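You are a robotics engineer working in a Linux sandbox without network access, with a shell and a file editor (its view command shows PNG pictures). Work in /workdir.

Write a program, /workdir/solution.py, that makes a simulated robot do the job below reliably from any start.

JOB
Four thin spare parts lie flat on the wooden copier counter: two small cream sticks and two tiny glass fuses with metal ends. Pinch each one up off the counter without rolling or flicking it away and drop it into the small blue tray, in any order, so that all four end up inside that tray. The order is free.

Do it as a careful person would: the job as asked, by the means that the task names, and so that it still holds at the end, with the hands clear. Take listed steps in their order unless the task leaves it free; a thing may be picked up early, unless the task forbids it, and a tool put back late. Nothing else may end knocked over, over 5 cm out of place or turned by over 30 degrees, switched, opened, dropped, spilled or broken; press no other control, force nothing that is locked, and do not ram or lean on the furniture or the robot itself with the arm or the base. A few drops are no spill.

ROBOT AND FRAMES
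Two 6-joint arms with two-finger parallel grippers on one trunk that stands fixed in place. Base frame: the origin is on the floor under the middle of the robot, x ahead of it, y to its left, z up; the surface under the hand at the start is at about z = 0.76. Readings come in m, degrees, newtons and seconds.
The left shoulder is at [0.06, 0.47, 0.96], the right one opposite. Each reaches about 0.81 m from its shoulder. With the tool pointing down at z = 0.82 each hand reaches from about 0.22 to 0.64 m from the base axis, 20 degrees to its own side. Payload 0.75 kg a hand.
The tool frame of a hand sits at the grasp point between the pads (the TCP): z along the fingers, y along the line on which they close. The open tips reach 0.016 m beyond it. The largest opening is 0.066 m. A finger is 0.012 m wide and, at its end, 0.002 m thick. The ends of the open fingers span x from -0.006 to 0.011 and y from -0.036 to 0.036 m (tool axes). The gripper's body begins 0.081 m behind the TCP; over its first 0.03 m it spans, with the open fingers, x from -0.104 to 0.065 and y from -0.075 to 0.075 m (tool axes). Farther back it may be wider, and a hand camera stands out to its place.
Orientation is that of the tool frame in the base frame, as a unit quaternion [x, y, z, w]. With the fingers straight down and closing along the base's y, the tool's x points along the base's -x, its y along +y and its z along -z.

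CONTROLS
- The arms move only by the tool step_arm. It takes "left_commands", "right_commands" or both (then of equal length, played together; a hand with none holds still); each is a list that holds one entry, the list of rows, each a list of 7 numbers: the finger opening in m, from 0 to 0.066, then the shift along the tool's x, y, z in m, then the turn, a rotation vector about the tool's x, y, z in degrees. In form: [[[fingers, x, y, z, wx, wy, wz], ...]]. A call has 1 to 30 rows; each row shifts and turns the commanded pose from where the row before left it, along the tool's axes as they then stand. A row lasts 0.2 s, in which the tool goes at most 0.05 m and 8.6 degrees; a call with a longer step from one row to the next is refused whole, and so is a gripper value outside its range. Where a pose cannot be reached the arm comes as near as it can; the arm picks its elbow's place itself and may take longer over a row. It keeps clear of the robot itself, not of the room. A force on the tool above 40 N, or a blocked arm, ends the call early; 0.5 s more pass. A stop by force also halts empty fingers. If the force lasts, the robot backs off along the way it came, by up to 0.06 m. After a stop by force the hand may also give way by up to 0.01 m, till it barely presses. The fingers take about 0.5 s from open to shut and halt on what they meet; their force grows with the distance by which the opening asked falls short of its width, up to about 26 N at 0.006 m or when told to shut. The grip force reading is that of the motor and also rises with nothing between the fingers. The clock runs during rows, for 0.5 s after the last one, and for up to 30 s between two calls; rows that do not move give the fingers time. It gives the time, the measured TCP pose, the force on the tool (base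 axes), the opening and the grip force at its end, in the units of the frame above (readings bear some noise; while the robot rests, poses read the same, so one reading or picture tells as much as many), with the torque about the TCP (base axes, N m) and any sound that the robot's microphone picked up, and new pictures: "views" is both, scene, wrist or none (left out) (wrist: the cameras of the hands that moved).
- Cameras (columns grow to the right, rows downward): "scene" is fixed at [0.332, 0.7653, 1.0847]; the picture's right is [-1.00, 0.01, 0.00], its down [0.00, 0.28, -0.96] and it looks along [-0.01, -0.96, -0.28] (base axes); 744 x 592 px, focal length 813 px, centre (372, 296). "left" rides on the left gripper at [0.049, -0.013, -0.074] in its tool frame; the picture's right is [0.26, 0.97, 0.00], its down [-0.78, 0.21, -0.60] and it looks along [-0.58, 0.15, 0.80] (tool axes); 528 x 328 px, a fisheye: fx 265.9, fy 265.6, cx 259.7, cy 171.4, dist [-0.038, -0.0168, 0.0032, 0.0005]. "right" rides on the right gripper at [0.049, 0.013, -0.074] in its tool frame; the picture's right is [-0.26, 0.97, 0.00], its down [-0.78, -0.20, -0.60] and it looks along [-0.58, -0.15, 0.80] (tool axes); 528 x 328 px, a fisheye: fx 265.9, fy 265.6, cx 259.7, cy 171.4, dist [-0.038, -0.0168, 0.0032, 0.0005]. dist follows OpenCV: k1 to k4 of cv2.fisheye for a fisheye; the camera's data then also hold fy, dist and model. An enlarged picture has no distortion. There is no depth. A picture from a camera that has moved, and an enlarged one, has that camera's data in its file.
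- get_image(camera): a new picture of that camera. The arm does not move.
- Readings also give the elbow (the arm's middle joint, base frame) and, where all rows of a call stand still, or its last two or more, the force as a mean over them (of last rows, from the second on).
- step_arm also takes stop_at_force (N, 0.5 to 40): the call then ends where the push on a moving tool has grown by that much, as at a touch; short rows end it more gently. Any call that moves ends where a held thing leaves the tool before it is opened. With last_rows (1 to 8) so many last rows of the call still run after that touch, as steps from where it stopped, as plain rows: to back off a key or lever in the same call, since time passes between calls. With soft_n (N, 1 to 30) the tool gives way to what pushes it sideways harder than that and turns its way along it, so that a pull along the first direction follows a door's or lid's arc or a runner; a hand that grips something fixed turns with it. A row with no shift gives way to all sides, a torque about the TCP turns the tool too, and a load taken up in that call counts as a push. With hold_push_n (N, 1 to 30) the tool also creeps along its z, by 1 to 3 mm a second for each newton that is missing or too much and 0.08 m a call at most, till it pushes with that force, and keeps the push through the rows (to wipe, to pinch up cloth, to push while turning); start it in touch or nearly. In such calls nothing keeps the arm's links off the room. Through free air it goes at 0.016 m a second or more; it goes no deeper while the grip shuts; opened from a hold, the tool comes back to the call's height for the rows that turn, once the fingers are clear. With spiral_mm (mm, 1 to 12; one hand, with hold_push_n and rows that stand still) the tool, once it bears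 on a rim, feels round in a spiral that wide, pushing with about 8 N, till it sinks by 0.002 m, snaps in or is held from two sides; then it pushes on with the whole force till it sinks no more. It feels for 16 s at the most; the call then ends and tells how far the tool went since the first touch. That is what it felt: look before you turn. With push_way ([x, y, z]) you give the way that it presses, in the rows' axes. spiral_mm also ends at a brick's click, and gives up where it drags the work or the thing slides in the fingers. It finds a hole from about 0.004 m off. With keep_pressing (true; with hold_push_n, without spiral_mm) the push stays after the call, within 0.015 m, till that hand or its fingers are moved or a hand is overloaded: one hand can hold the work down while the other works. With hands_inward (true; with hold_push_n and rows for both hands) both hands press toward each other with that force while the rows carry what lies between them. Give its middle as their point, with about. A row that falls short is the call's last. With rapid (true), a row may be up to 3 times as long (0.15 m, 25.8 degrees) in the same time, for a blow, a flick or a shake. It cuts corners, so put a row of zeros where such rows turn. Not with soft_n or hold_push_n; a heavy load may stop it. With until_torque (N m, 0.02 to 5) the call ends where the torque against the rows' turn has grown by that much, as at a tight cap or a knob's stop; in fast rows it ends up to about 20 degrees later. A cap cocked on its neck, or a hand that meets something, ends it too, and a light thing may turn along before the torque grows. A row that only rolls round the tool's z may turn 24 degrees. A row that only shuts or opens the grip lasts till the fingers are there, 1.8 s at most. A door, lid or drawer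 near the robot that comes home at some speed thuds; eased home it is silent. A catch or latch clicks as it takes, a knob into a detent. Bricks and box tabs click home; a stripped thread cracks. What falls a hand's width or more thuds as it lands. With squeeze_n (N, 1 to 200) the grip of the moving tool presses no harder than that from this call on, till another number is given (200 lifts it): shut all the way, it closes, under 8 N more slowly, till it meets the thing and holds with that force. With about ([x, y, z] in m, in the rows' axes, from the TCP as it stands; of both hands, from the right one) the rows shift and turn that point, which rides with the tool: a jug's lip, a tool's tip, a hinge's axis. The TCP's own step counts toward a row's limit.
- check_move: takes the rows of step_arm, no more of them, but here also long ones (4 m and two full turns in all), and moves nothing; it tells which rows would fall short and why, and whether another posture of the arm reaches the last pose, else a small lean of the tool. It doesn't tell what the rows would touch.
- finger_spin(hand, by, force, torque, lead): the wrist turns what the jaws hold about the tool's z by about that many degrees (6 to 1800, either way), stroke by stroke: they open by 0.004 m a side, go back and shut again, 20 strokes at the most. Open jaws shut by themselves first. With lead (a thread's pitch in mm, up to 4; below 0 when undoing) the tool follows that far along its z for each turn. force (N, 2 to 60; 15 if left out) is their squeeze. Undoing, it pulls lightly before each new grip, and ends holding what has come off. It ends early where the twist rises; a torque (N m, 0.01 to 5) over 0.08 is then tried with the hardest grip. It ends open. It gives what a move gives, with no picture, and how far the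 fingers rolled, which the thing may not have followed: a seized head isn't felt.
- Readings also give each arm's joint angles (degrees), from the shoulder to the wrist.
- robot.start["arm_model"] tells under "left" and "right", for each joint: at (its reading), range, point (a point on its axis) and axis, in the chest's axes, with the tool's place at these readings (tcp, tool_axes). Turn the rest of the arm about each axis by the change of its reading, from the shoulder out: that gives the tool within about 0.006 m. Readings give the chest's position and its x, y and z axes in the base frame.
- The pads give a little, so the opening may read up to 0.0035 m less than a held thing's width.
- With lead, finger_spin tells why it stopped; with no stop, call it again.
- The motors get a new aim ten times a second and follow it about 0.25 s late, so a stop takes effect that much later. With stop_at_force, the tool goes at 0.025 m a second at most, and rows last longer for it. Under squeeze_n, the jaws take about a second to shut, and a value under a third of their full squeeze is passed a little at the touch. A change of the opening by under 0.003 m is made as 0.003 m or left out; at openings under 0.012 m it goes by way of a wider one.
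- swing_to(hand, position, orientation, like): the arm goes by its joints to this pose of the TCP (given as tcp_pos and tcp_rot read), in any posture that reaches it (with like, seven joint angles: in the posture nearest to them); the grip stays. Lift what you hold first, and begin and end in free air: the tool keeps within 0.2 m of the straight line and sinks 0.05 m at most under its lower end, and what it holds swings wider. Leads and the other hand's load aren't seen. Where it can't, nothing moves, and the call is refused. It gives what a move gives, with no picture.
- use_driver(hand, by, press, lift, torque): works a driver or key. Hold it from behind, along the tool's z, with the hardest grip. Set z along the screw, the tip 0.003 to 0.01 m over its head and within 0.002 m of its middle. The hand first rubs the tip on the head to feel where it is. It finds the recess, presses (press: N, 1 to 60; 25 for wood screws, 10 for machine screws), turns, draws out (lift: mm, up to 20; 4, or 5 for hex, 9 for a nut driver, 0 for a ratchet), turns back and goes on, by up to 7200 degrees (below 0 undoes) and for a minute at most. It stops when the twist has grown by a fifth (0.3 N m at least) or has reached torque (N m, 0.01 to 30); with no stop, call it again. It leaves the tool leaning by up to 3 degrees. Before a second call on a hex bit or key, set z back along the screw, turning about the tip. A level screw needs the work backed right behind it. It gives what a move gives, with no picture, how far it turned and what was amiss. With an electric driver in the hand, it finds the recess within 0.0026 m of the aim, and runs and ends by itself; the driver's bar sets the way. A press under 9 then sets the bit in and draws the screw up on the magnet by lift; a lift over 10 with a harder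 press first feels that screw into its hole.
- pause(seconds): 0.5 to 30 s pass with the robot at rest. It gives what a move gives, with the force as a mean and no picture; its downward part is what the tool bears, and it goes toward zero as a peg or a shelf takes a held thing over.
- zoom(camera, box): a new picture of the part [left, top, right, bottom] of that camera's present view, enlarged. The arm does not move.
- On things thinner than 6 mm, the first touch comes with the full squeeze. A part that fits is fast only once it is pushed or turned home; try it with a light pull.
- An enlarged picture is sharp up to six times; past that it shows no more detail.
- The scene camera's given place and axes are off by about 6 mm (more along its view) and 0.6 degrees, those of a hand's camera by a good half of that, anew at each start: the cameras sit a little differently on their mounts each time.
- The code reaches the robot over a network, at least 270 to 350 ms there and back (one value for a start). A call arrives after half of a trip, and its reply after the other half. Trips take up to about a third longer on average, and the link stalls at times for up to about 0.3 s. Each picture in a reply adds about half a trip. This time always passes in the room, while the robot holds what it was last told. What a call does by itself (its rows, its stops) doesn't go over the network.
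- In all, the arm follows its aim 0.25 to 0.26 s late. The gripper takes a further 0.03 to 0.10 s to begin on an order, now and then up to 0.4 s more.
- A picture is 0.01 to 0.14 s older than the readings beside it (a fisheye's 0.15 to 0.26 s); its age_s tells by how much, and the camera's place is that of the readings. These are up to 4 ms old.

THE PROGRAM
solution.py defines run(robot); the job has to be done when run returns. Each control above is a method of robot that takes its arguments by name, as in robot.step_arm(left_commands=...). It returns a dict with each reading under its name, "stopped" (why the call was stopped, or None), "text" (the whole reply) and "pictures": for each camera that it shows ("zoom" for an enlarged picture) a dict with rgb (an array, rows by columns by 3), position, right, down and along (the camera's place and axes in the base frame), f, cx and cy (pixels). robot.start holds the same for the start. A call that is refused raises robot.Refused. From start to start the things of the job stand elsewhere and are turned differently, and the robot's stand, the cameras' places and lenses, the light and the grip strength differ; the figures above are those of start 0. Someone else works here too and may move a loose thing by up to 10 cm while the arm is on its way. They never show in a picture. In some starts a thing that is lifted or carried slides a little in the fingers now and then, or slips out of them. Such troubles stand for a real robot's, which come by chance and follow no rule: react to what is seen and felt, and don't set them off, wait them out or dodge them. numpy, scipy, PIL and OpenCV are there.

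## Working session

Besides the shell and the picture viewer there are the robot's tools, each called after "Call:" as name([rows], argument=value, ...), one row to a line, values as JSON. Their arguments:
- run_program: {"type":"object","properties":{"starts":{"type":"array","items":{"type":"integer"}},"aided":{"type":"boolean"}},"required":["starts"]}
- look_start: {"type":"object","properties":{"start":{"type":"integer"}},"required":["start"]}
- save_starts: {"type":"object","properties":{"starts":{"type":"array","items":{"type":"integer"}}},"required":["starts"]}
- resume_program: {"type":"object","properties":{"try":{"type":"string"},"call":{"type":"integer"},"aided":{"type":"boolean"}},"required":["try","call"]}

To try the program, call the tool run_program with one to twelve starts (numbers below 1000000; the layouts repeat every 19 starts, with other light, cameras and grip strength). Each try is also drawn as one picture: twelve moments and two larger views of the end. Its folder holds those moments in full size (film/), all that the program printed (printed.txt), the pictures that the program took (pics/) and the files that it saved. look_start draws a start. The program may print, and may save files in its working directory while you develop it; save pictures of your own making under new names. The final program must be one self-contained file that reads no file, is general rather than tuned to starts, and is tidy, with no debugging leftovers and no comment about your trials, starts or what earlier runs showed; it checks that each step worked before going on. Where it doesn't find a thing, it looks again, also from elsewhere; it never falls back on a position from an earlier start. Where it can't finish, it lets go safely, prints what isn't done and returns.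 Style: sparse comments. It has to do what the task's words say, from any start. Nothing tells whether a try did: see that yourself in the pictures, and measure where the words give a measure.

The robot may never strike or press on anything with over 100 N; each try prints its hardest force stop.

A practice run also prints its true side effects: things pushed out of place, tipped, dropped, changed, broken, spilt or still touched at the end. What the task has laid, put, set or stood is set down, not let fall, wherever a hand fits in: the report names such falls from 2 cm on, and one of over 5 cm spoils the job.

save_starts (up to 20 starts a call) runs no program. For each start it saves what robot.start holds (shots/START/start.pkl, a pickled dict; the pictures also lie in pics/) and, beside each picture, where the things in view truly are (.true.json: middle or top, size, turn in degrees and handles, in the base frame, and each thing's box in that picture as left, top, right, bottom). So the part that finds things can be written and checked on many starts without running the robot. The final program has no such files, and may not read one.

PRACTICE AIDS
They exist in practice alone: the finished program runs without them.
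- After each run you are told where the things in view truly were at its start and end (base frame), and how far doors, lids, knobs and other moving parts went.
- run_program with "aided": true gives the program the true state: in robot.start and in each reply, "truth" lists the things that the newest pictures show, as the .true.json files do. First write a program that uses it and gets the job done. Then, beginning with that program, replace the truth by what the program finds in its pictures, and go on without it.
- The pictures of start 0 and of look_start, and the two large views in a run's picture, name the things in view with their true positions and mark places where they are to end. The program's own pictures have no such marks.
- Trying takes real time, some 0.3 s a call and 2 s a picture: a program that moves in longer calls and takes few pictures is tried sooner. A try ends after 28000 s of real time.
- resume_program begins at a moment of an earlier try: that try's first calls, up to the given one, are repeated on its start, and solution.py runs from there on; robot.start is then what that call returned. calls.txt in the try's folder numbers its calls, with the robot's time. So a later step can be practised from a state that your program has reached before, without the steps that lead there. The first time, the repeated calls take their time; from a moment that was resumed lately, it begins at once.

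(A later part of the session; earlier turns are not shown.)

```bash
cd /workdir; python3 dev/summ.py 010 | sed 's/ off\[[^]]*\]//; s/ miss\[[^]]*\]//g; s/ skew0 / /' | cut -c1-200; grep -n "gauge\|correct\|find_tray" runs/010_start23/log.txt | cut -c1-140 | head -40
```

```text
== 010_start23
 |in0 z3 |S |!! gauge the tray can't be made out z11 |S
  30 r stick[324.2 -137.9] m0.33 | yaw34 lean-0 roll0 w8 open22 cost0.1 |!! carry the part isn't where it was seen z15
  40 r stick[314.2 -194.9] m0.32 | yaw34 lean-5 roll0 w8 open22 cost0.7 |touch 0.0 n6 Fz17.6 |w0.0071 |HIGH |w0.0071 |!! gauge the tray can't be made out z27
  83 r stick[300.6 -33.4] m0.34 | yaw-31 lean-10 roll0 w8 open22 cost1.8 |touch -0.1 n5 Fz11.7 |w0.0074 |!! gauge the tray can't be made out z39
 123 l fuse[453.2 180.9] m0.36 | yaw252 lean-0 roll0 w6 open20 cost0.3 |touch 2.2 n6 Fz21.1 |w0.0056 |in4 z47
 152 r fuse[395.9 -395.6] m0.42 | yaw64 lean-0 roll-6 w6 open20 cost1.1 |touch -0.2 n6 Fz19.7 |w0.0056 |HIGH |w0.0056 |!! gauge the tray can't be made out z59
== 010_start26
 |in0 z1 |S |in0 z5 |S
  19 l stick[331.1 157.8] m0.30 | yaw18 lean-0 roll0 w8 open22 cost0.3 |touch 0.3 n6 Fz21.1 |w0.0076 |in1 z13
  47 l fuse[475.2 223.8] m0.33 | yaw-11 lean-0 roll0 w6 open20 cost0.0 |touch -1.4 n6 Fz13.9 |w0.0055 |in2 z19
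  77 r stick[478.2 -173.2] m0.41 | yaw124 lean-0 roll0 w8 open22 cost0.5 |touch -0.1 n5 Fz14.1 |w0.0069 |in3 z25
 104 r fuse[415.4 -265.8] m0.57 | yaw72 lean-0 roll0 w6 open20 cost0.1 |touch -0.8 n5 Fz19.4 |w0.0055 |in4 z31
== 010_start28
 |in0 z1 |S |in0 z8 |S
  25 l stick[479.7 115.6] m0.31 | yaw-76 lean5 roll0 w8 open22 cost0.2 |touch -1.3 n5 Fz11.4 |w0.0074 |in1 z16
  53 r stick[486.5 -138.4] m0.37 | yaw13 lean-0 roll0 w8 open22 cost0.0 |touch -1.3 n5 Fz12.6 |w0.007 |in2 z25
  87 l fuse[578.6 194.9] m0.43 | yaw-70 lean15 roll0 w6 open20 cost0.8 |touch -1.9 n7 Fz10.6 |w0.0061 |in3 z31
 118 r fuse[519. -258.9] m0.47 | yaw108 lean-0 roll0 w6 open20 cost0.4 |touch -1.3 n7 Fz8.9 |w0.0058 |in4 z40
== 010_start30
 |in0 z3 |S |in0 z7 |S
  22 r stick[340.3 -23.2] m0.31 | yaw108 lean-0 roll0 w8 open22 cost0.2 |touch -0.1 n5 Fz16.8 |w0.0073 |in1 z15
  49 r stick[315.1 -290.9] m0.34 | yaw-54 lean-15 roll-3 w8 open22 cost2.4 |touch 4.7 n6 Fz30.2 |w0.0073 |in2 z21
  77 r fuse[309.9 -191.7] m0.37 | yaw108 lean15 roll11 w6 open20 cost4.8 |touch 3.7 n6 Fz24.7 |w0.0057 |in3 z27
 106 l fuse[351.9 33.5] m0.37 | yaw238 lean-0 roll0 w6 open20 cost0.3 |touch 1.2 n6 Fz14.8 |w0.0055 |HIGH |w0.0055 |in4 z35
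== 010_start33
 |in0 z2 |S |in0 z9 |S
  27 l stick[391.2 73.2] m0.29 | yaw255 lean10 roll0 w8 open22 cost0.6 |!! carry the part isn't where it was seen z14
  41 r stick[384.3 -16.8] m0.36 | yaw72 lean5 roll0 w8 open22 cost0.2 |touch 1.4 n5 Fz14.2 |w0.0072 |in1 z23
  71 l fuse[391.6 166. ] m0.36 | yaw10 lean-0 roll0 w6 open20 cost0.2 |touch 1.5 n5 Fz18.3 |w0.0057 |in2 z29
  99 r stick[496. -132.] m0.39 | yaw39 lean5 roll0 w8 open22 cost0.1 |touch 2.3 n6 Fz16.2 |w0.0072 |in3 z36
 130 r stick[374.3 77.2] m0.31 |!! carry the part isn't where it was seen z37
 136 r fuse[593.4 -138. ] m0.45 | yaw20 lean25 roll0 w32 open46 cost4.5 |touch 1.8 n9 Fz13.8 |w0.0315 |in4 z45
== 010_start34
 |in0 z3 |S |in0 z7 |S
  22 r stick[337.7 -105.6] m0.31 | yaw46 lean-0 roll0 w8 open22 cost0.0 |!! carry the part isn't where it was seen z12
  36 l stick[481.9 163.6] m0.31 | yaw-73 lean-0 roll0 w8 open22 cost0.1 |touch -1.1 n5 Fz10.8 |w0.0072 |in1 z22
  68 r stick[346.7 -171. ] m0.34 | yaw46 lean-0 roll0 w8 open22 cost0.2 |touch -0.9 n6 Fz21.6 |w0.0075 |in2 z28
  96 r fuse[353.6 -209.2] m0.35 | yaw72 lean-0 roll0 w6 open20 cost0.1 |touch -1.2 n5 Fz16.3 |w0.0056 |HIGH |w0.0056 |in3 z35
 130 l fuse[413.5 166.3] m0.38 | yaw234 lean-0 roll0 w6 open20 cost0.4 |touch -1.4 n6 Fz16.1 |w0.0056 |in5 z43
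== 010_start35
 |in0 z2 |S |in0 z6 |S
  21 l stick[327. 148.3] m0.28 | yaw264 lean10 roll-3 w8 open22 cost1.3 |!! carry the part isn't where it was seen z11
  34 l stick[406.2 140.9] m0.30 | yaw255 lean-0 roll0 w8 open22 cost0.2 |touch -0.8 n5 Fz15. |w0.0068 |in1 z19
  62 r stick[482.1 -143.6] m0.37 | yaw-5 lean-0 roll0 w8 open22 cost0.1 |touch 0.4 n4 Fz8.9 |w0.0076 |in2 z25
  89 l fuse[477.9 256.4] m0.39 | yaw256 lean-0 roll0 w6 open20 cost0.4 |touch -0.2 n4 Fz8.3 |w0.0058 |in3 z31
 117 r stick[550.6 -141.3] m0.69 | yaw-16 lean15 roll0 w6 open20 cost1.1 |touch 0.8 n7 Fz12.7 |w0.0054 |in4 z37
== 010_start37
 |in0 z1 |S |in0 z5 |S
  19 l stick[474.2 128.8] m0.31 | yaw-69 lean-0 roll0 w8 open22 cost0.1 |touch -0.8 n5 Fz13.8 |w0.0068 |HIGH |w0.0068 |in1 z13
  50 r stick[512.9 -226.5] m0.34 | yaw2 lean-0 roll0 w8 open22 cost0.0 |touch -2.1 n6 Fz11.6 |w0.0068 |in2 z19
  78 r fuse[354.6 -133.2] m0.36 | yaw104 lean-0 roll0 w6 open20 cost0.2 |touch -3.0 n7 Fz12.8 |w0.0057 |in3 z25
 109 l fuse[351.4 197.1] m0.42 | yaw28 lean-0 roll0 w6 open20 cost0.3 |touch -0.5 n6 Fz16.7 |w0.0057 |in4 z31
5:[  3 t5]    find_tray -> tray[456.3  -3.3] y-67.4
6:[  3 t5] >> gauge (., left, tray[456.3  -3.3] y-67.4)
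8:[  5 t9]       zoom 0 find_lens/gauge/attempt/search
9:[  6 t9]       zoom 1 gauge/attempt/search
11:[  8 t12]       zoom 2 gauge/attempt/search
13:[ 10 t16]       zoom 3 gauge/attempt/search
14:[ 10 t16]    correct left [-5.1 -1.5 -0.3] rise3.6 lens [ 42.2 -12.1 -88.3]
26:[ 15 t35] >> gauge (., right, tray[456.3  -3.3] y-67.4)
28:[ 17 t38]       zoom 6 find_lens/gauge/attempt/search
29:[ 18 t38]       zoom 7 gauge/attempt/search
31:[ 20 t41]       zoom 8 gauge/attempt/search
33:[ 22 t45]       zoom 9 gauge/attempt/search
35:[ 24 t51]       zoom 10 gauge/attempt/search
37:[ 26 t55]       zoom 11 gauge/attempt/search
38:[ 26 t55] !! gauge the tray can't be made out
56:[ 32 t75]    find_tray -> None
81:[ 42 t96]    find_tray -> None
116:[ 64 t128]    find_tray -> tray[457.2 -21.5] y-65.6
122:[ 69 t138] >> gauge (., right)
124:[ 71 t140]       zoom 23 gauge/attempt/fetch
126:[ 73 t142]       zoom 24 gauge/attempt/fetch
128:[ 75 t146]       zoom 25 gauge/attempt/fetch
130:[ 77 t152]       zoom 26 gauge/attempt/fetch
132:[ 79 t156]       zoom 27 gauge/attempt/fetch
133:[ 79 t156] !! gauge the tray can't be made out
150:[ 85 t174]    find_tray -> None
181:[103 t204]    find_tray -> tray[457.8 -16.2] y-64.5
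187:[108 t212] >> gauge (., right)
189:[110 t216]       zoom 35 gauge/attempt/fetch
191:[112 t218]       zoom 36 gauge/attempt/fetch
193:[114 t222]       zoom 37 gauge/attempt/fetch
195:[116 t228]       zoom 38 gauge/attempt/fetch
197:[118 t232]       zoom 39 gauge/attempt/fetch
198:[118 t232] !! gauge the tray can't be made out
217:[125 t253]    find_tray -> None
249:[144 t283]    find_tray -> tray[459.5 -12.5] y-68.2
255:[149 t292] >> gauge (., left)
257:[151 t295]       zoom 47 gauge/attempt/fetch
258:[151 t295]    correct left [-5.4 -1.7 -0.3] rise1.2 lens [ 42.2 -12.1 -88.3]
270:[154 t303]    find_tray -> None
```

```bash
cd /workdir; wc -l src/*.py; cat src/a_head.py src/b_vision.py
```

```text
  143 src/a_head.py
  350 src/b_vision.py
  179 src/c_arm.py
  115 src/d_plan.py
  251 src/e_job.py
 1038 total
"""Pinch two sticks and two fuses off the counter and drop them into the blue tray.

The tray is the gauge for each hand's camera, the fingertips are measured in the
same camera, and every pinch is lined up by sight and finished by touch.
"""
from contextlib import suppress
from dataclasses import dataclass
from itertools import product

import cv2
import numpy as np
from scipy.optimize import least_squares
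from scipy.spatial.transform import Rotation as Rot

COUNTER = 0.76
AREA = np.array([[0.22, -0.50], [0.72, 0.46]])
PARTS = 4
SIZES = {"stick": np.array([0.040, 0.008, 0.004]), "fuse": np.array([0.032, 0.0065, 0.0065])}
TRAY_HALF = np.array([0.065, 0.050])
TRAY_CORNER, TRAY_WALL, TRAY_FLOOR, TRAY_RIM = 0.008, 0.008, 0.004, 0.020

OPEN, SQUEEZES = 0.066, (10, 20)
TRAVEL, CARRY = 0.12, 0.045
EASY_REACH, FULL_REACH = 0.555, 0.584
UPPER_ARM, FOREARM, HAND = 0.3059, 0.2999, 0.1997
PINCH_POINT = np.array([0.005, 0.0, 0.016])
# How far each joint rests from its command after rising and after falling, and the least turn back that counts.
LAG_RISING = np.radians([-0.13, -1.9, -0.45, -0.1, 0.0, -0.07])
LAG_FALLING = np.radians([0.17, 0.35, 0.05, 0.1, 0.3, 0.3])
REVERSAL = np.radians([0.12, 0.6, 0.8, 0.5, 0.5, 0.5])
# Round by round: where the left hand hovers to search (x, y, height, yaw), and how doubtful a find may be.
ROUNDS = [([(0.34, 0.10, 0.22, 0.0), (0.34, 0.28, 0.22, 0.0)], 0.75),
          ([(0.42, 0.15, 0.20, 0.0), (0.42, 0.32, 0.20, 0.0)], 0.9),
          ([(0.50, 0.06, 0.18, -0.6), (0.33, 0.04, 0.20, -0.9), (0.33, 0.22, 0.20, -0.6), (0.46, 0.34, 0.20, 0.5)], 1.1),
          ([(0.40, 0.06, 0.18, 0.4), (0.52, 0.20, 0.18, 0.0), (0.34, 0.36, 0.18, 0.4)], 1.4)]
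UP = np.array([0.0, 0.0, 1.0])
DOWN = Rot.from_quat([0, 1, 0, 0])


class Setback(Exception):
    """A step didn't work out."""


def unit(angle):
    return np.stack([np.cos(angle), np.sin(angle)], -1)


def turn2(angle):
    return np.array([unit(angle), unit(angle + np.pi / 2)]).T


def swing(angle):
    return Rot.from_rotvec(np.multiply.outer(angle, UP))


def wrap(angle, period=2 * np.pi):
    return (angle + period / 2) % period - period / 2


def above(xy, height=0.0):
    xy = np.asarray(xy, float)
    return np.concatenate([xy, np.full(xy.shape[:-1] + (1,), COUNTER + height)], -1)


def grid(centre, half, step, yaw=0.0):
    u, v = (np.arange(-round(h / step), round(h / step) + 1) * step for h in half)
    return centre + np.dstack(np.meshgrid(u, v, indexing="ij")) @ turn2(yaw).T


def box_distance(xy, centre, yaw, half, corner=0.0):
    """Signed distance from points to a rounded rectangle."""
    d = np.abs((xy - centre) @ turn2(yaw)) - half + corner
    return np.linalg.norm(np.maximum(d, 0), axis=-1) + np.minimum(d.max(-1), 0) - corner


def hull_distance(corners, points):
    """Signed distance from points to the convex hull of the corners."""
    a = corners[cv2.convexHull(corners.astype(np.float32), returnPoints=False)[:, 0]]
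    edge = np.roll(a, -1, 0) - a
    length = np.linalg.norm(edge, axis=1)
    keep = length > 1e-6 * length.max()
    normal = edge[keep, ::-1] * [1, -1] / length[keep, None]
    return (points @ normal.T - (a[keep] * normal).sum(1)).max(-1)


def finger_points(opening, side, heights):
    """Points on one finger, in the hand frame (the tool's axes, origin between the tips)."""
    return np.array([[x, side * (opening / 2 + y), -h] for h in heights
                     for x in np.linspace(0.005 + 0.17 * h, -0.005 - min(0.5 * h, 0.035), 4)
                     for y in (0.1 * h, 0.0015 + min(0.5 * h, 0.028))])


@dataclass(eq=False)
class Part:
    xy: np.ndarray
    yaw: float
    kind: str
    misfit: float = 0.0

    @property
    def size(self):
        return SIZES[self.kind]

    def distance(self, xy):
        return box_distance(xy, self.xy, self.yaw, self.size[:2] / 2)

    def points(self):
        outline = np.array(list(product(np.linspace(-0.5, 0.5, 7), (-0.5, 0.5)))) * self.size[:2]
        return above(self.xy + outline @ turn2(self.yaw).T)


@dataclass
class Try:
    arm: object
    xy: np.ndarray
    yaw: float = np.nan


@dataclass(eq=False)
class Tray:
    xy: np.ndarray
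    yaw: float

    def distance(self, xy):
        return box_distance(xy, self.xy, self.yaw, TRAY_HALF, TRAY_CORNER)

    def shift(self, other):
        """About how far its corners lie from those of another pose."""
        return np.linalg.norm(self.xy - other.xy) + 0.05 * abs(wrap(self.yaw - other.yaw, np.pi))

    def place(self, part):
        """A part given in the tray's frame, in the base frame."""
        return Part(self.xy + turn2(self.yaw) @ part.xy, self.yaw + part.yaw, part.kind)

    def hull(self):
        points = []
        for z, inset in ((0, 0.0026), (0.0008, 0.0008), (0.0026, 0), (0.0174, 0), (0.0192, 0.0008), (0.02, 0.0026)):
            for k, signs in enumerate(((1, 1), (-1, 1), (-1, -1), (1, -1))):
                arc = unit(np.pi / 2 * (k + np.linspace(0, 1, 5))) * (TRAY_CORNER - inset)
                points.append(above(self.xy + (signs * (TRAY_HALF - TRAY_CORNER) + arc) @ turn2(self.yaw).T, z))
        return np.vstack(points)


class View:
    """A picture with its camera's pose; 'fingers' are point sets that hide the room."""

    def __init__(self, picture, position=None, axes=None, fingers=()):
        self.picture, self.rgb, self.fingers = picture, picture["rgb"], fingers
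        self.position = np.array(picture["position"]) if position is None else position
        self.axes = np.array([picture[k] for k in ("right", "down", "along")]).T if axes is None else axes

    def project(self, points):
        p, q = self.picture, (points - self.position) @ self.axes
        r = np.maximum(np.hypot(q[..., 0], q[..., 1]), 1e-9)
        if p.get("model") == "fisheye":
            angle = np.minimum(np.arctan2(r, q[..., 2]), 1.4)
            scale = angle * (1 + sum(k * angle ** (2 * i + 2) for i, k in enumerate(p["dist"]))) / r
        else:
            scale = 1 / np.maximum(q[..., 2], 1e-3)
        return q[..., :2] * scale[..., None] * [p["f"], p.get("fy", p["f"])] + [p["cx"], p["cy"]]

    def rays(self, points):
        q = (points - self.position) @ self.axes
        return q[..., :2] / np.maximum(q[..., 2:], 1e-3)

    def sample(self, points):
        """Colours at a grid of points, and which of them the camera really sees."""
        uv, rays = self.project(points), self.rays(points)
        seen = ((uv > 1) & (uv < np.array(self.rgb.shape[1::-1]) - 1)).all(-1) & (np.linalg.norm(rays, axis=-1) < 1.5)
        for finger in self.fingers:
            seen &= hull_distance(self.rays(finger), rays) > 0.01
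        return pixels(self.rgb, uv), seen

    def box(self, points):
        """The part of the picture that holds these points."""
        uv, size = self.project(points), np.array(self.rgb.shape[1::-1])
        low = np.clip(uv.min(0), 0, size - 40)
        return [int(k) for k in (*low, *np.clip(uv.max(0), low + 40, size))]


def pixels(image, uv):
    uv = (uv - 0.5).astype(np.float32)
    return cv2.remap(image.astype(np.float32), uv[..., 0], uv[..., 1], cv2.INTER_LINEAR,
                     borderMode=cv2.BORDER_REPLICATE)


def is_blue(rgb):
    return (rgb[..., 2] > 1.35 * rgb[..., 0] + 6) & (rgb[..., 2] > 1.2 * rgb[..., 1])


def is_wood(rgb):
    r, g, b = np.moveaxis(rgb, -1, 0)
    return (b < 0.55 * r) & (g < 0.8 * r) & (g > b) & (r > 45)


def top_view(view, xy, height=0.003):
    """Brightness (played down, as shadows change it), blue over red and green over red on a level grid."""
    rgb, seen = view.sample(above(xy, height))
    r, g, b = np.moveaxis(np.log(rgb + 10), -1, 0)
    image = np.stack([0.15 * (r + g + b), b - r, g - r], -1)
    if seen.any():
        image[~seen] = np.median(image[seen], 0)
    return image, seen


def bar_response(image):
    """How much a short pale bar at each millimetre differs from what lies on its four sides."""
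    size = image.shape[1::-1]
    side = int(np.hypot(*size)) + 1
    best, best_yaw = np.zeros((2,) + image.shape[:2], np.float32)
    for yaw in range(0, 180, 10):
        warp = cv2.getRotationMatrix2D(((size[0] - 1) / 2, (size[1] - 1) / 2), -yaw, 1)
        warp[:, 2] += (side - np.array(size)) / 2
        turned = cv2.warpAffine(image, warp, (side, side), borderMode=cv2.BORDER_REPLICATE)
        core, flank, end = (cv2.blur(turned, k) for k in ((5, 19), (2, 19), (5, 3)))
        flanks = [np.roll(flank, k, 1) for k in (-7, 6)]
        sides = [np.linalg.norm(core - f, axis=-1) for f in flanks]
        ends = [np.linalg.norm(core - np.roll(end, k, 0), axis=-1) for k in (-23, 23)]
        score = np.minimum(np.minimum(*sides), 0.7 * np.minimum(*ends) + 0.3 * np.maximum(*ends))
        on_wood = np.logical_or(*((f[..., 1] < core[..., 1] - 0.2) & (core[..., 0] > f[..., 0] - 0.03) for f in flanks))
        score *= on_wood & (core[..., 1] > -0.8) & (core[..., 1] < 0)
        score = cv2.warpAffine(score, warp, size, flags=cv2.INTER_LINEAR | cv2.WARP_INVERSE_MAP)
        best_yaw[score > best] = np.radians(yaw)
        best = np.maximum(best, score)
    return best, best_yaw


def edge_pair(profile, step):
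    """Middle and spacing of the two edges of a pale band at the profile's centre."""
    smooth = cv2.GaussianBlur(profile, (1, 0), 0, sigmaY=0.0004 / step)
    slope = np.gradient(smooth, axis=0)
    into, out = (np.linalg.norm(slope, axis=1) * np.where(way * slope.sum(1) > 0, 1, 0.3) for way in (1, -1))
    at = (np.arange(len(profile)) - (len(profile) - 1) / 2) * step
    spacing, middle = at[None] - at[:, None], (at[None] + at[:, None]) / 2
    score = (np.outer(into, out) + 1e-9) * ((spacing >= 0.003) & (spacing <= 0.014) & (abs(middle) <= 0.003))
    i = np.unravel_index(score.argmax(), score.shape)
    return middle[i], spacing[i]


def measure_part(view, xy, yaw, kind=None, step=0.00025):
    """Exact pose and kind of a bar, and how far it is from the size and colour of that kind."""
    def patch():
        return top_view(view, grid(xy, (0.03, 0.012), step, yaw))

    def span(middle, at, half):
        return slice(middle + round((at - half) / step), middle + round((at + half) / step) + 1)

    m, n, arm = round(0.03 / step), round(0.012 / step), 0.005
    for _ in range(4):
        image, seen = patch()
        (a, wa), (b, wb) = (edge_pair(image[span(m, s, arm)].mean(0), step) for s in (-arm, arm))
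        xy, yaw, width = xy + unit(yaw + np.pi / 2) * (a + b) / 2, yaw + 0.4 * (b - a) / arm, (wa + wb) / 2
        image, seen = patch()
        along = image[:, span(n, 0, 0.0015)].mean(1)
        flanks = [image[:, span(n, s * (width / 2 + 0.002), 0.0005)].mean(1) for s in (-1, 1)]
        contrast = np.minimum(*(np.linalg.norm(along - f, axis=1) for f in flanks))
        full, body = np.median(contrast[span(m, 0, 0.006)]), np.median(along[span(m, 0, 0.006)], 0)
        changes = np.cumsum(np.linalg.norm(along - body, axis=1) > 0.15)
        inside = np.where(changes == changes[m], 1, np.minimum(contrast / max(full, 0.05), 1)) - 0.45
        low, high = m - np.cumsum(inside[m::-1]).argmax(), m + np.cumsum(inside[m:]).argmax()
        xy, length = xy + unit(yaw) * ((low + high) / 2 - m) * step, (high - low) * step
        arm = float(np.clip(length / 4 - 0.001, 0.004, 0.008))
    ground = min((np.median(f, 0) for f in flanks), key=lambda colour: colour[1])
    red = (body[0] - ground[0]) / 0.45 - (body[1:] - ground[1:]).sum() / 3
    ray = above(xy) - view.position
    lengthwise, crosswise = ray[:2] @ turn2(yaw) / -ray[2]
    plain = (changes == changes[m]).sum() * step
    hidden = [not seen[span(end, 0, 0.001), n].all() for end in np.clip([low, high], 4, 2 * m - 4)]
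    part = Part(xy, wrap(yaw, np.pi), kind or ("stick" if red + 20 * (plain - 0.03) > 0.32 else "fuse"))
    size, fuse = part.size, part.kind == "fuse"
    # Seen aslant, the near end face adds to the length; metal ends may mirror the wood and be lost.
    missing, end_face = size[0] - length, size[2] * abs(lengthwise)
    if any(hidden) and 0 < missing < 0.6 * size[0]:
        part.xy = xy + unit(yaw) * (hidden[1] - hidden[0]) * missing / 2
        missing = min(missing, 0.004)
    else:
        part.xy = xy - unit(yaw) * np.sign(lengthwise) * np.clip(missing + end_face, 0, end_face) / 2
        missing = max(missing - 0.002 * fuse, -missing - end_face, 0)
    apparent = 0.006 * np.hypot(1, crosswise) if fuse else size[1] + size[2] * abs(crosswise)
    blur = np.linalg.norm(ray) / view.picture["f"]
    mottled = image[span(m, 0, 0.007), span(n, 0, 0.0015), 0].std() / (0.25 if fuse else 0.11)
    part.misfit = max(missing / (0.005 + 3 * blur), abs(width - apparent) / (0.002 + 2 * blur), mottled,
                      0.3 / max(full, 0.01), abs(body[1] + 0.33) / 0.3, -red / 0.3, (0.0055 - width) / 0.0015)
    part.dbg = (length * 1000, width * 1000, full, red, body[1], ground[1], hidden[0] + hidden[1], mottled, plain * 1000, abs(lengthwise), max(np.linalg.norm(along[span(m, s, 0.002)] - body, axis=1).mean() for s in (-0.013, 0.013)))
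    return part


def sharp_edges(image, seen):
    slopes = np.gradient(cv2.GaussianBlur(image * np.float32([2, 1, 1]), (0, 0), 0.8), axis=(0, 1))
    edges = np.linalg.norm(np.concatenate(slopes, -1), axis=-1) > 0.075
    return edges & (cv2.erode(seen.astype(np.uint8), np.ones((7, 7))) > 0)


def find_parts(view, centre, half, kind=None):
    """The bars that lie beside bare counter; the test is milder where a known kind is followed."""
    xy = grid(centre, half, 0.001)
    image, seen = top_view(view, xy)
    response, yaws = bar_response(image)
    response[~seen] = 0
    bare = seen & (image[..., 1] < -0.6) & ~sharp_edges(image, seen)
    bare = 0.001 * cv2.distanceTransform(np.pad(bare, 1).astype(np.uint8), cv2.DIST_L2, 5)[1:-1, 1:-1]
    parts = []
    for _ in range(40):
        i = np.unravel_index(response.argmax(), response.shape)
        if response[i] < 0.22:
            break
        part = measure_part(view, xy[i], float(yaws[i]), kind)
        response[box_distance(xy, xy[i], yaws[i], np.array([0.016, 0.004])) < 0] = 0
        if not kind:
            part.misfit = max(part.misfit, 0.01 / bare[part.distance(xy) < bare + 0.005].max(initial=0.001))
        part.dbg += (1000 * bare[part.distance(xy) < bare + 0.005].max(initial=0),)
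        if part.misfit < (1.5 if kind else 1) and all(p.distance(part.xy) > 0.001 for p in parts):
            parts.append(part)
            response[part.distance(xy) < 0.001] = 0
    return parts


def match_tray(view, guess=None, step=0.002):
    """Rough pose of the tray from its colour; what the camera can't see is left to the guess."""
    xy = grid(AREA.mean(0), np.ptp(AREA, axis=0) / 2, step)
    rgb, seen = view.sample(above(xy, TRAY_RIM / 2))
    blue = is_blue(rgb) & seen
    if blue.sum() * step ** 2 < 0.002:
        return None
    evidence = blue.astype(np.float32) - (is_wood(rgb) & seen)
    local, best = grid(np.zeros(2), (0.082, 0.082), step), (0.15, None)
    for yaw in np.radians(np.arange(-88, 92, 4)) + (guess.yaw if guess else 0):
        shape = (Tray(np.zeros(2), yaw).distance(local) < 0).astype(np.float32)
        score = cv2.filter2D(evidence, -1, shape / shape.sum(), borderType=cv2.BORDER_CONSTANT)
        if guess:
            score -= 0.5 * np.minimum(np.linalg.norm(xy - guess.xy, axis=-1), 0.1)
            score -= 0.02 * abs(wrap(yaw - guess.yaw, np.pi))
        i = np.unravel_index(score.argmax(), score.shape)
        if score[i] > best[0]:
            best = score[i], Tray(xy[i], yaw)
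    return best[1]


def tray_outline(view, tray):
    """Pixels where the tray's blue meets the counter."""
    blue = cv2.morphologyEx(is_blue(view.rgb.astype(np.float32)).astype(np.uint8), cv2.MORPH_OPEN, np.ones((3, 3)))
    corners = view.project(tray.hull())
    contours = [c[:, 0] + 0.5 for c in cv2.findContours(blue, cv2.RETR_EXTERNAL, cv2.CHAIN_APPROX_NONE)[0]
                if len(c) > 40 and hull_distance(corners, c[:, 0].mean(0)) < 0]
    if not contours:
        return np.zeros((0, 2))
    points = np.vstack(contours)
    tangent = np.vstack([np.roll(c, -4, 0) - np.roll(c, 4, 0) for c in contours])
    normal = tangent[:, ::-1] * [-1, 1] / np.maximum(np.linalg.norm(tangent, axis=1), 1)[:, None]
    points, normal = points[::3], normal[::3]
    across = pixels(view.rgb, points[:, None] + np.linspace(-4, 4, 33)[:, None] * normal[:, None])
    blueness = across[..., 2] - across[..., 0]
    inner, outer = blueness[:, :3].mean(1), blueness[:, -3:].mean(1)
    share = np.clip((blueness - outer[:, None]) / np.maximum(inner - outer, 1)[:, None], 0, 1)
    points = points + normal * (0.25 * (share.sum(1) - 0.5) - 4)[:, None]
    framed = ((points > 5) & (points < np.array(blue.shape[::-1]) - 5)).all(1)
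    return points[framed & (inner > 10) & (outer < -30)]


def robust_fit(residuals, start):
    for loss, scale in (("soft_l1", 2.0), ("cauchy", 0.4)):
        fit = least_squares(residuals, start, loss=loss, f_scale=scale, x_scale=0.01, max_nfev=60)
        start = fit.x
    return fit


def find_tray(view, guess=None):
    rough = match_tray(view, guess)
    outline = tray_outline(view, rough) if rough else ()
    if len(outline) < 20:
        return None

    def tray(x):
        return Tray(rough.xy + x[:2], rough.yaw + 10 * x[2])

    def residuals(x):
        return np.r_[hull_distance(view.project(tray(x).hull()), outline), 100 * x]

    turns = [0] if guess else np.radians([0, 60, -60]) / 10
    return tray(min((robust_fit(residuals, [0, 0, turn]) for turn in turns), key=lambda fit: fit.cost).x)


def gauge_by_tray(view, pivot, rough):
    """The camera's tilt about the pivot, its rise and the tray that explain the outline; None if unclear."""
    outline = tray_outline(view, rough)
    if len(outline) < 100:
        return None

    def model(x):
        tilt = Rot.from_rotvec([5 * x[0], 5 * x[1], 0])
        position = pivot + tilt.apply(view.position - pivot) + UP * x[2]
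        return tilt, View(view.picture, position, tilt.as_matrix() @ view.axes), Tray(rough.xy + x[3:5], rough.yaw + 10 * x[5])

    def residuals(x):
        _, camera, tray = model(x)
        return hull_distance(camera.project(tray.hull()), outline)

    fit = robust_fit(residuals, np.zeros(6))
    tilt, camera, tray = model(fit.x)
    fitted = outline[np.abs(fit.fun) < 0.8]
    if len(fitted) < 0.7 * len(outline) or tilt.magnitude() > 0.2 or abs(fit.x[2]) > 0.03:
        return None
    middles = camera.project(above(tray.xy + unit(np.arange(4) * np.pi / 2) * TRAY_HALF @ turn2(tray.yaw).T, TRAY_RIM))
    gaps = np.linalg.norm(middles[:, None] - fitted, axis=-1).min(1)
    return (tilt, fit.x[2], tray) if gaps.max() < 0.3 * np.linalg.norm(middles[1] - middles[3]) else None


def tray_contents(view, tray, step=0.001):
    """The parts that lie in the tray, in the tray's frame."""
    local = grid(np.zeros(2), TRAY_HALF - 0.004, step)
    rgb, seen = view.sample(above(tray.xy + local @ turn2(tray.yaw).T, TRAY_FLOOR + 0.003))
    rays = view.rays(above(tray.xy + local @ turn2(tray.yaw).T, TRAY_FLOOR + 0.003))
    seen &= hull_distance(view.rays(tray.hull()), rays) < -0.01
    blueness = np.log((rgb[..., 2] + 10) / (rgb[..., 0] + 10))
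    if not seen.any():
        return []
    pale = (seen & (blueness < 0.35 * np.median(blueness[seen]))).astype(np.float32)
    unexplained, around, parts = pale.copy(), grid(np.zeros(2), (0.02, 0.02), step), []
    for _ in range(PARTS + 2):
        best = 0, None, None
        for yaw in np.radians(np.arange(0, 180, 5)):
            bar = (box_distance(around, np.zeros(2), yaw, np.array([0.016, 0.002])) <= 0).astype(np.float32)
            score = cv2.filter2D(unexplained + 0.3 * pale, -1, bar / bar.sum(), borderType=cv2.BORDER_CONSTANT)
            if score.max() > best[0]:
                best = score.max(), local[np.unravel_index(score.argmax(), score.shape)], yaw
        if best[0] < 0.7:
            break
        part = Part(*best[1:], "stick")
        covered = box_distance(local, part.xy, part.yaw, np.array([0.026, 0.006])) < 0
        weight = unexplained * covered
        part.xy = (local * weight[..., None]).sum((0, 1)) / weight.sum()
        unexplained[covered | (part.distance(local) < 0.0015)] = 0
        parts.append(part)
    return parts


def lens_by_fingertips(view, opening, step=0.0001):
    """The camera's place in the hand frame, from a view posed in that frame; None if unclear."""
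    corners = []
    for side in (-1, 1):
        corner = np.array([0.005, side * opening / 2])
        plane = grid(corner, (0.018, 0.018), step)
        rgb, seen = view.sample(np.dstack([plane, np.zeros(plane.shape[:2])]))
        wedge = finger_points(opening, side, (0, 0.03)) - view.position
        wedge = view.position[:2] - wedge[:, :2] * view.position[2] / wedge[:, 2:]
        local = grid(corner, (0.007, 0.007), step)
        distance = hull_distance(wedge, local)
        band = (np.abs(distance) < 0.0008) & (np.linalg.norm(local - corner, axis=-1) < 0.007)
        outside, inside = band & (distance > 0), band & (distance <= 0)
        shape = (outside / outside.sum() - inside / inside.sum()).astype(np.float32)
        score = cv2.matchTemplate(np.log(rgb.max(-1) + 10), shape, cv2.TM_CCORR)
        i = np.unravel_index(score.argmax(), score.shape)
        centre = tuple(k + len(shape) // 2 for k in i)
        if score[i] < 0.4 or not seen[centre]:
            return None
        corners.append(plane[centre])
    scale = opening / (corners[1][1] - corners[0][1])
    position = np.r_[0.005, 0, 0] - (np.r_[np.mean(corners, 0), 0] - view.position) * scale
    level = abs(corners[1][0] - corners[0][0]) < 0.0005 + 0.02 * opening
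    return position if level and np.linalg.norm(position - view.position) < 0.014 else None


class Clutter:
    """The bare counter round a part, up to the first sharp edge that isn't the tray's or a part's."""
    HALF, STEP, HEIGHT = 0.07, 0.001, 0.04

    def __init__(self, view, centre, parts, tray):
        self.centre = centre
        xy = grid(centre, (self.HALF, self.HALF), self.STEP)
        edges = sharp_edges(*top_view(view, xy, 0.0))
        edges &= hull_distance(view.rays(tray.hull()), view.rays(above(xy))) > 0.03
        for part in parts:
            edges &= part.distance(xy) > 0.005
        edges = cv2.dilate(edges.astype(np.uint8), np.ones((2, 2)))
        middle = len(xy) // 2
        spokes = middle + np.arange(2 * middle)[:, None] * unit(np.radians(np.arange(360)))[:, None]
        hits = cv2.remap(edges, *np.float32(spokes).transpose(2, 0, 1), cv2.INTER_NEAREST)
        hits[:, -1] = 1
        free = cv2.fillPoly(np.zeros_like(edges), [np.int32(spokes[np.arange(360), hits.argmax(1)].round())], 1)
        inner, outer = (cv2.distanceTransform(mask, cv2.DIST_L2, 5) for mask in (free, 1 - free))
        self.room = np.clip(inner - outer, -middle, middle) * self.STEP

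    def clearance(self, points):
        i = np.clip(((points[..., :2] - self.centre + self.HALF) / self.STEP).round(), 0, len(self.room) - 1).astype(int)
        return np.maximum(self.room[i[..., 0], i[..., 1]], points[..., 2] - COUNTER - self.HEIGHT)

    def blocks(self, start, goal):
        """Whether the way leads closer to something than it starts."""
        way = np.linspace(start[:2], goal[:2], 60)
        room = self.clearance(above(way[np.abs(way - self.centre).max(1) < self.HALF]))
        return len(room) > 0 and room.min() < min(room[0] - 0.003, 0.025)
```

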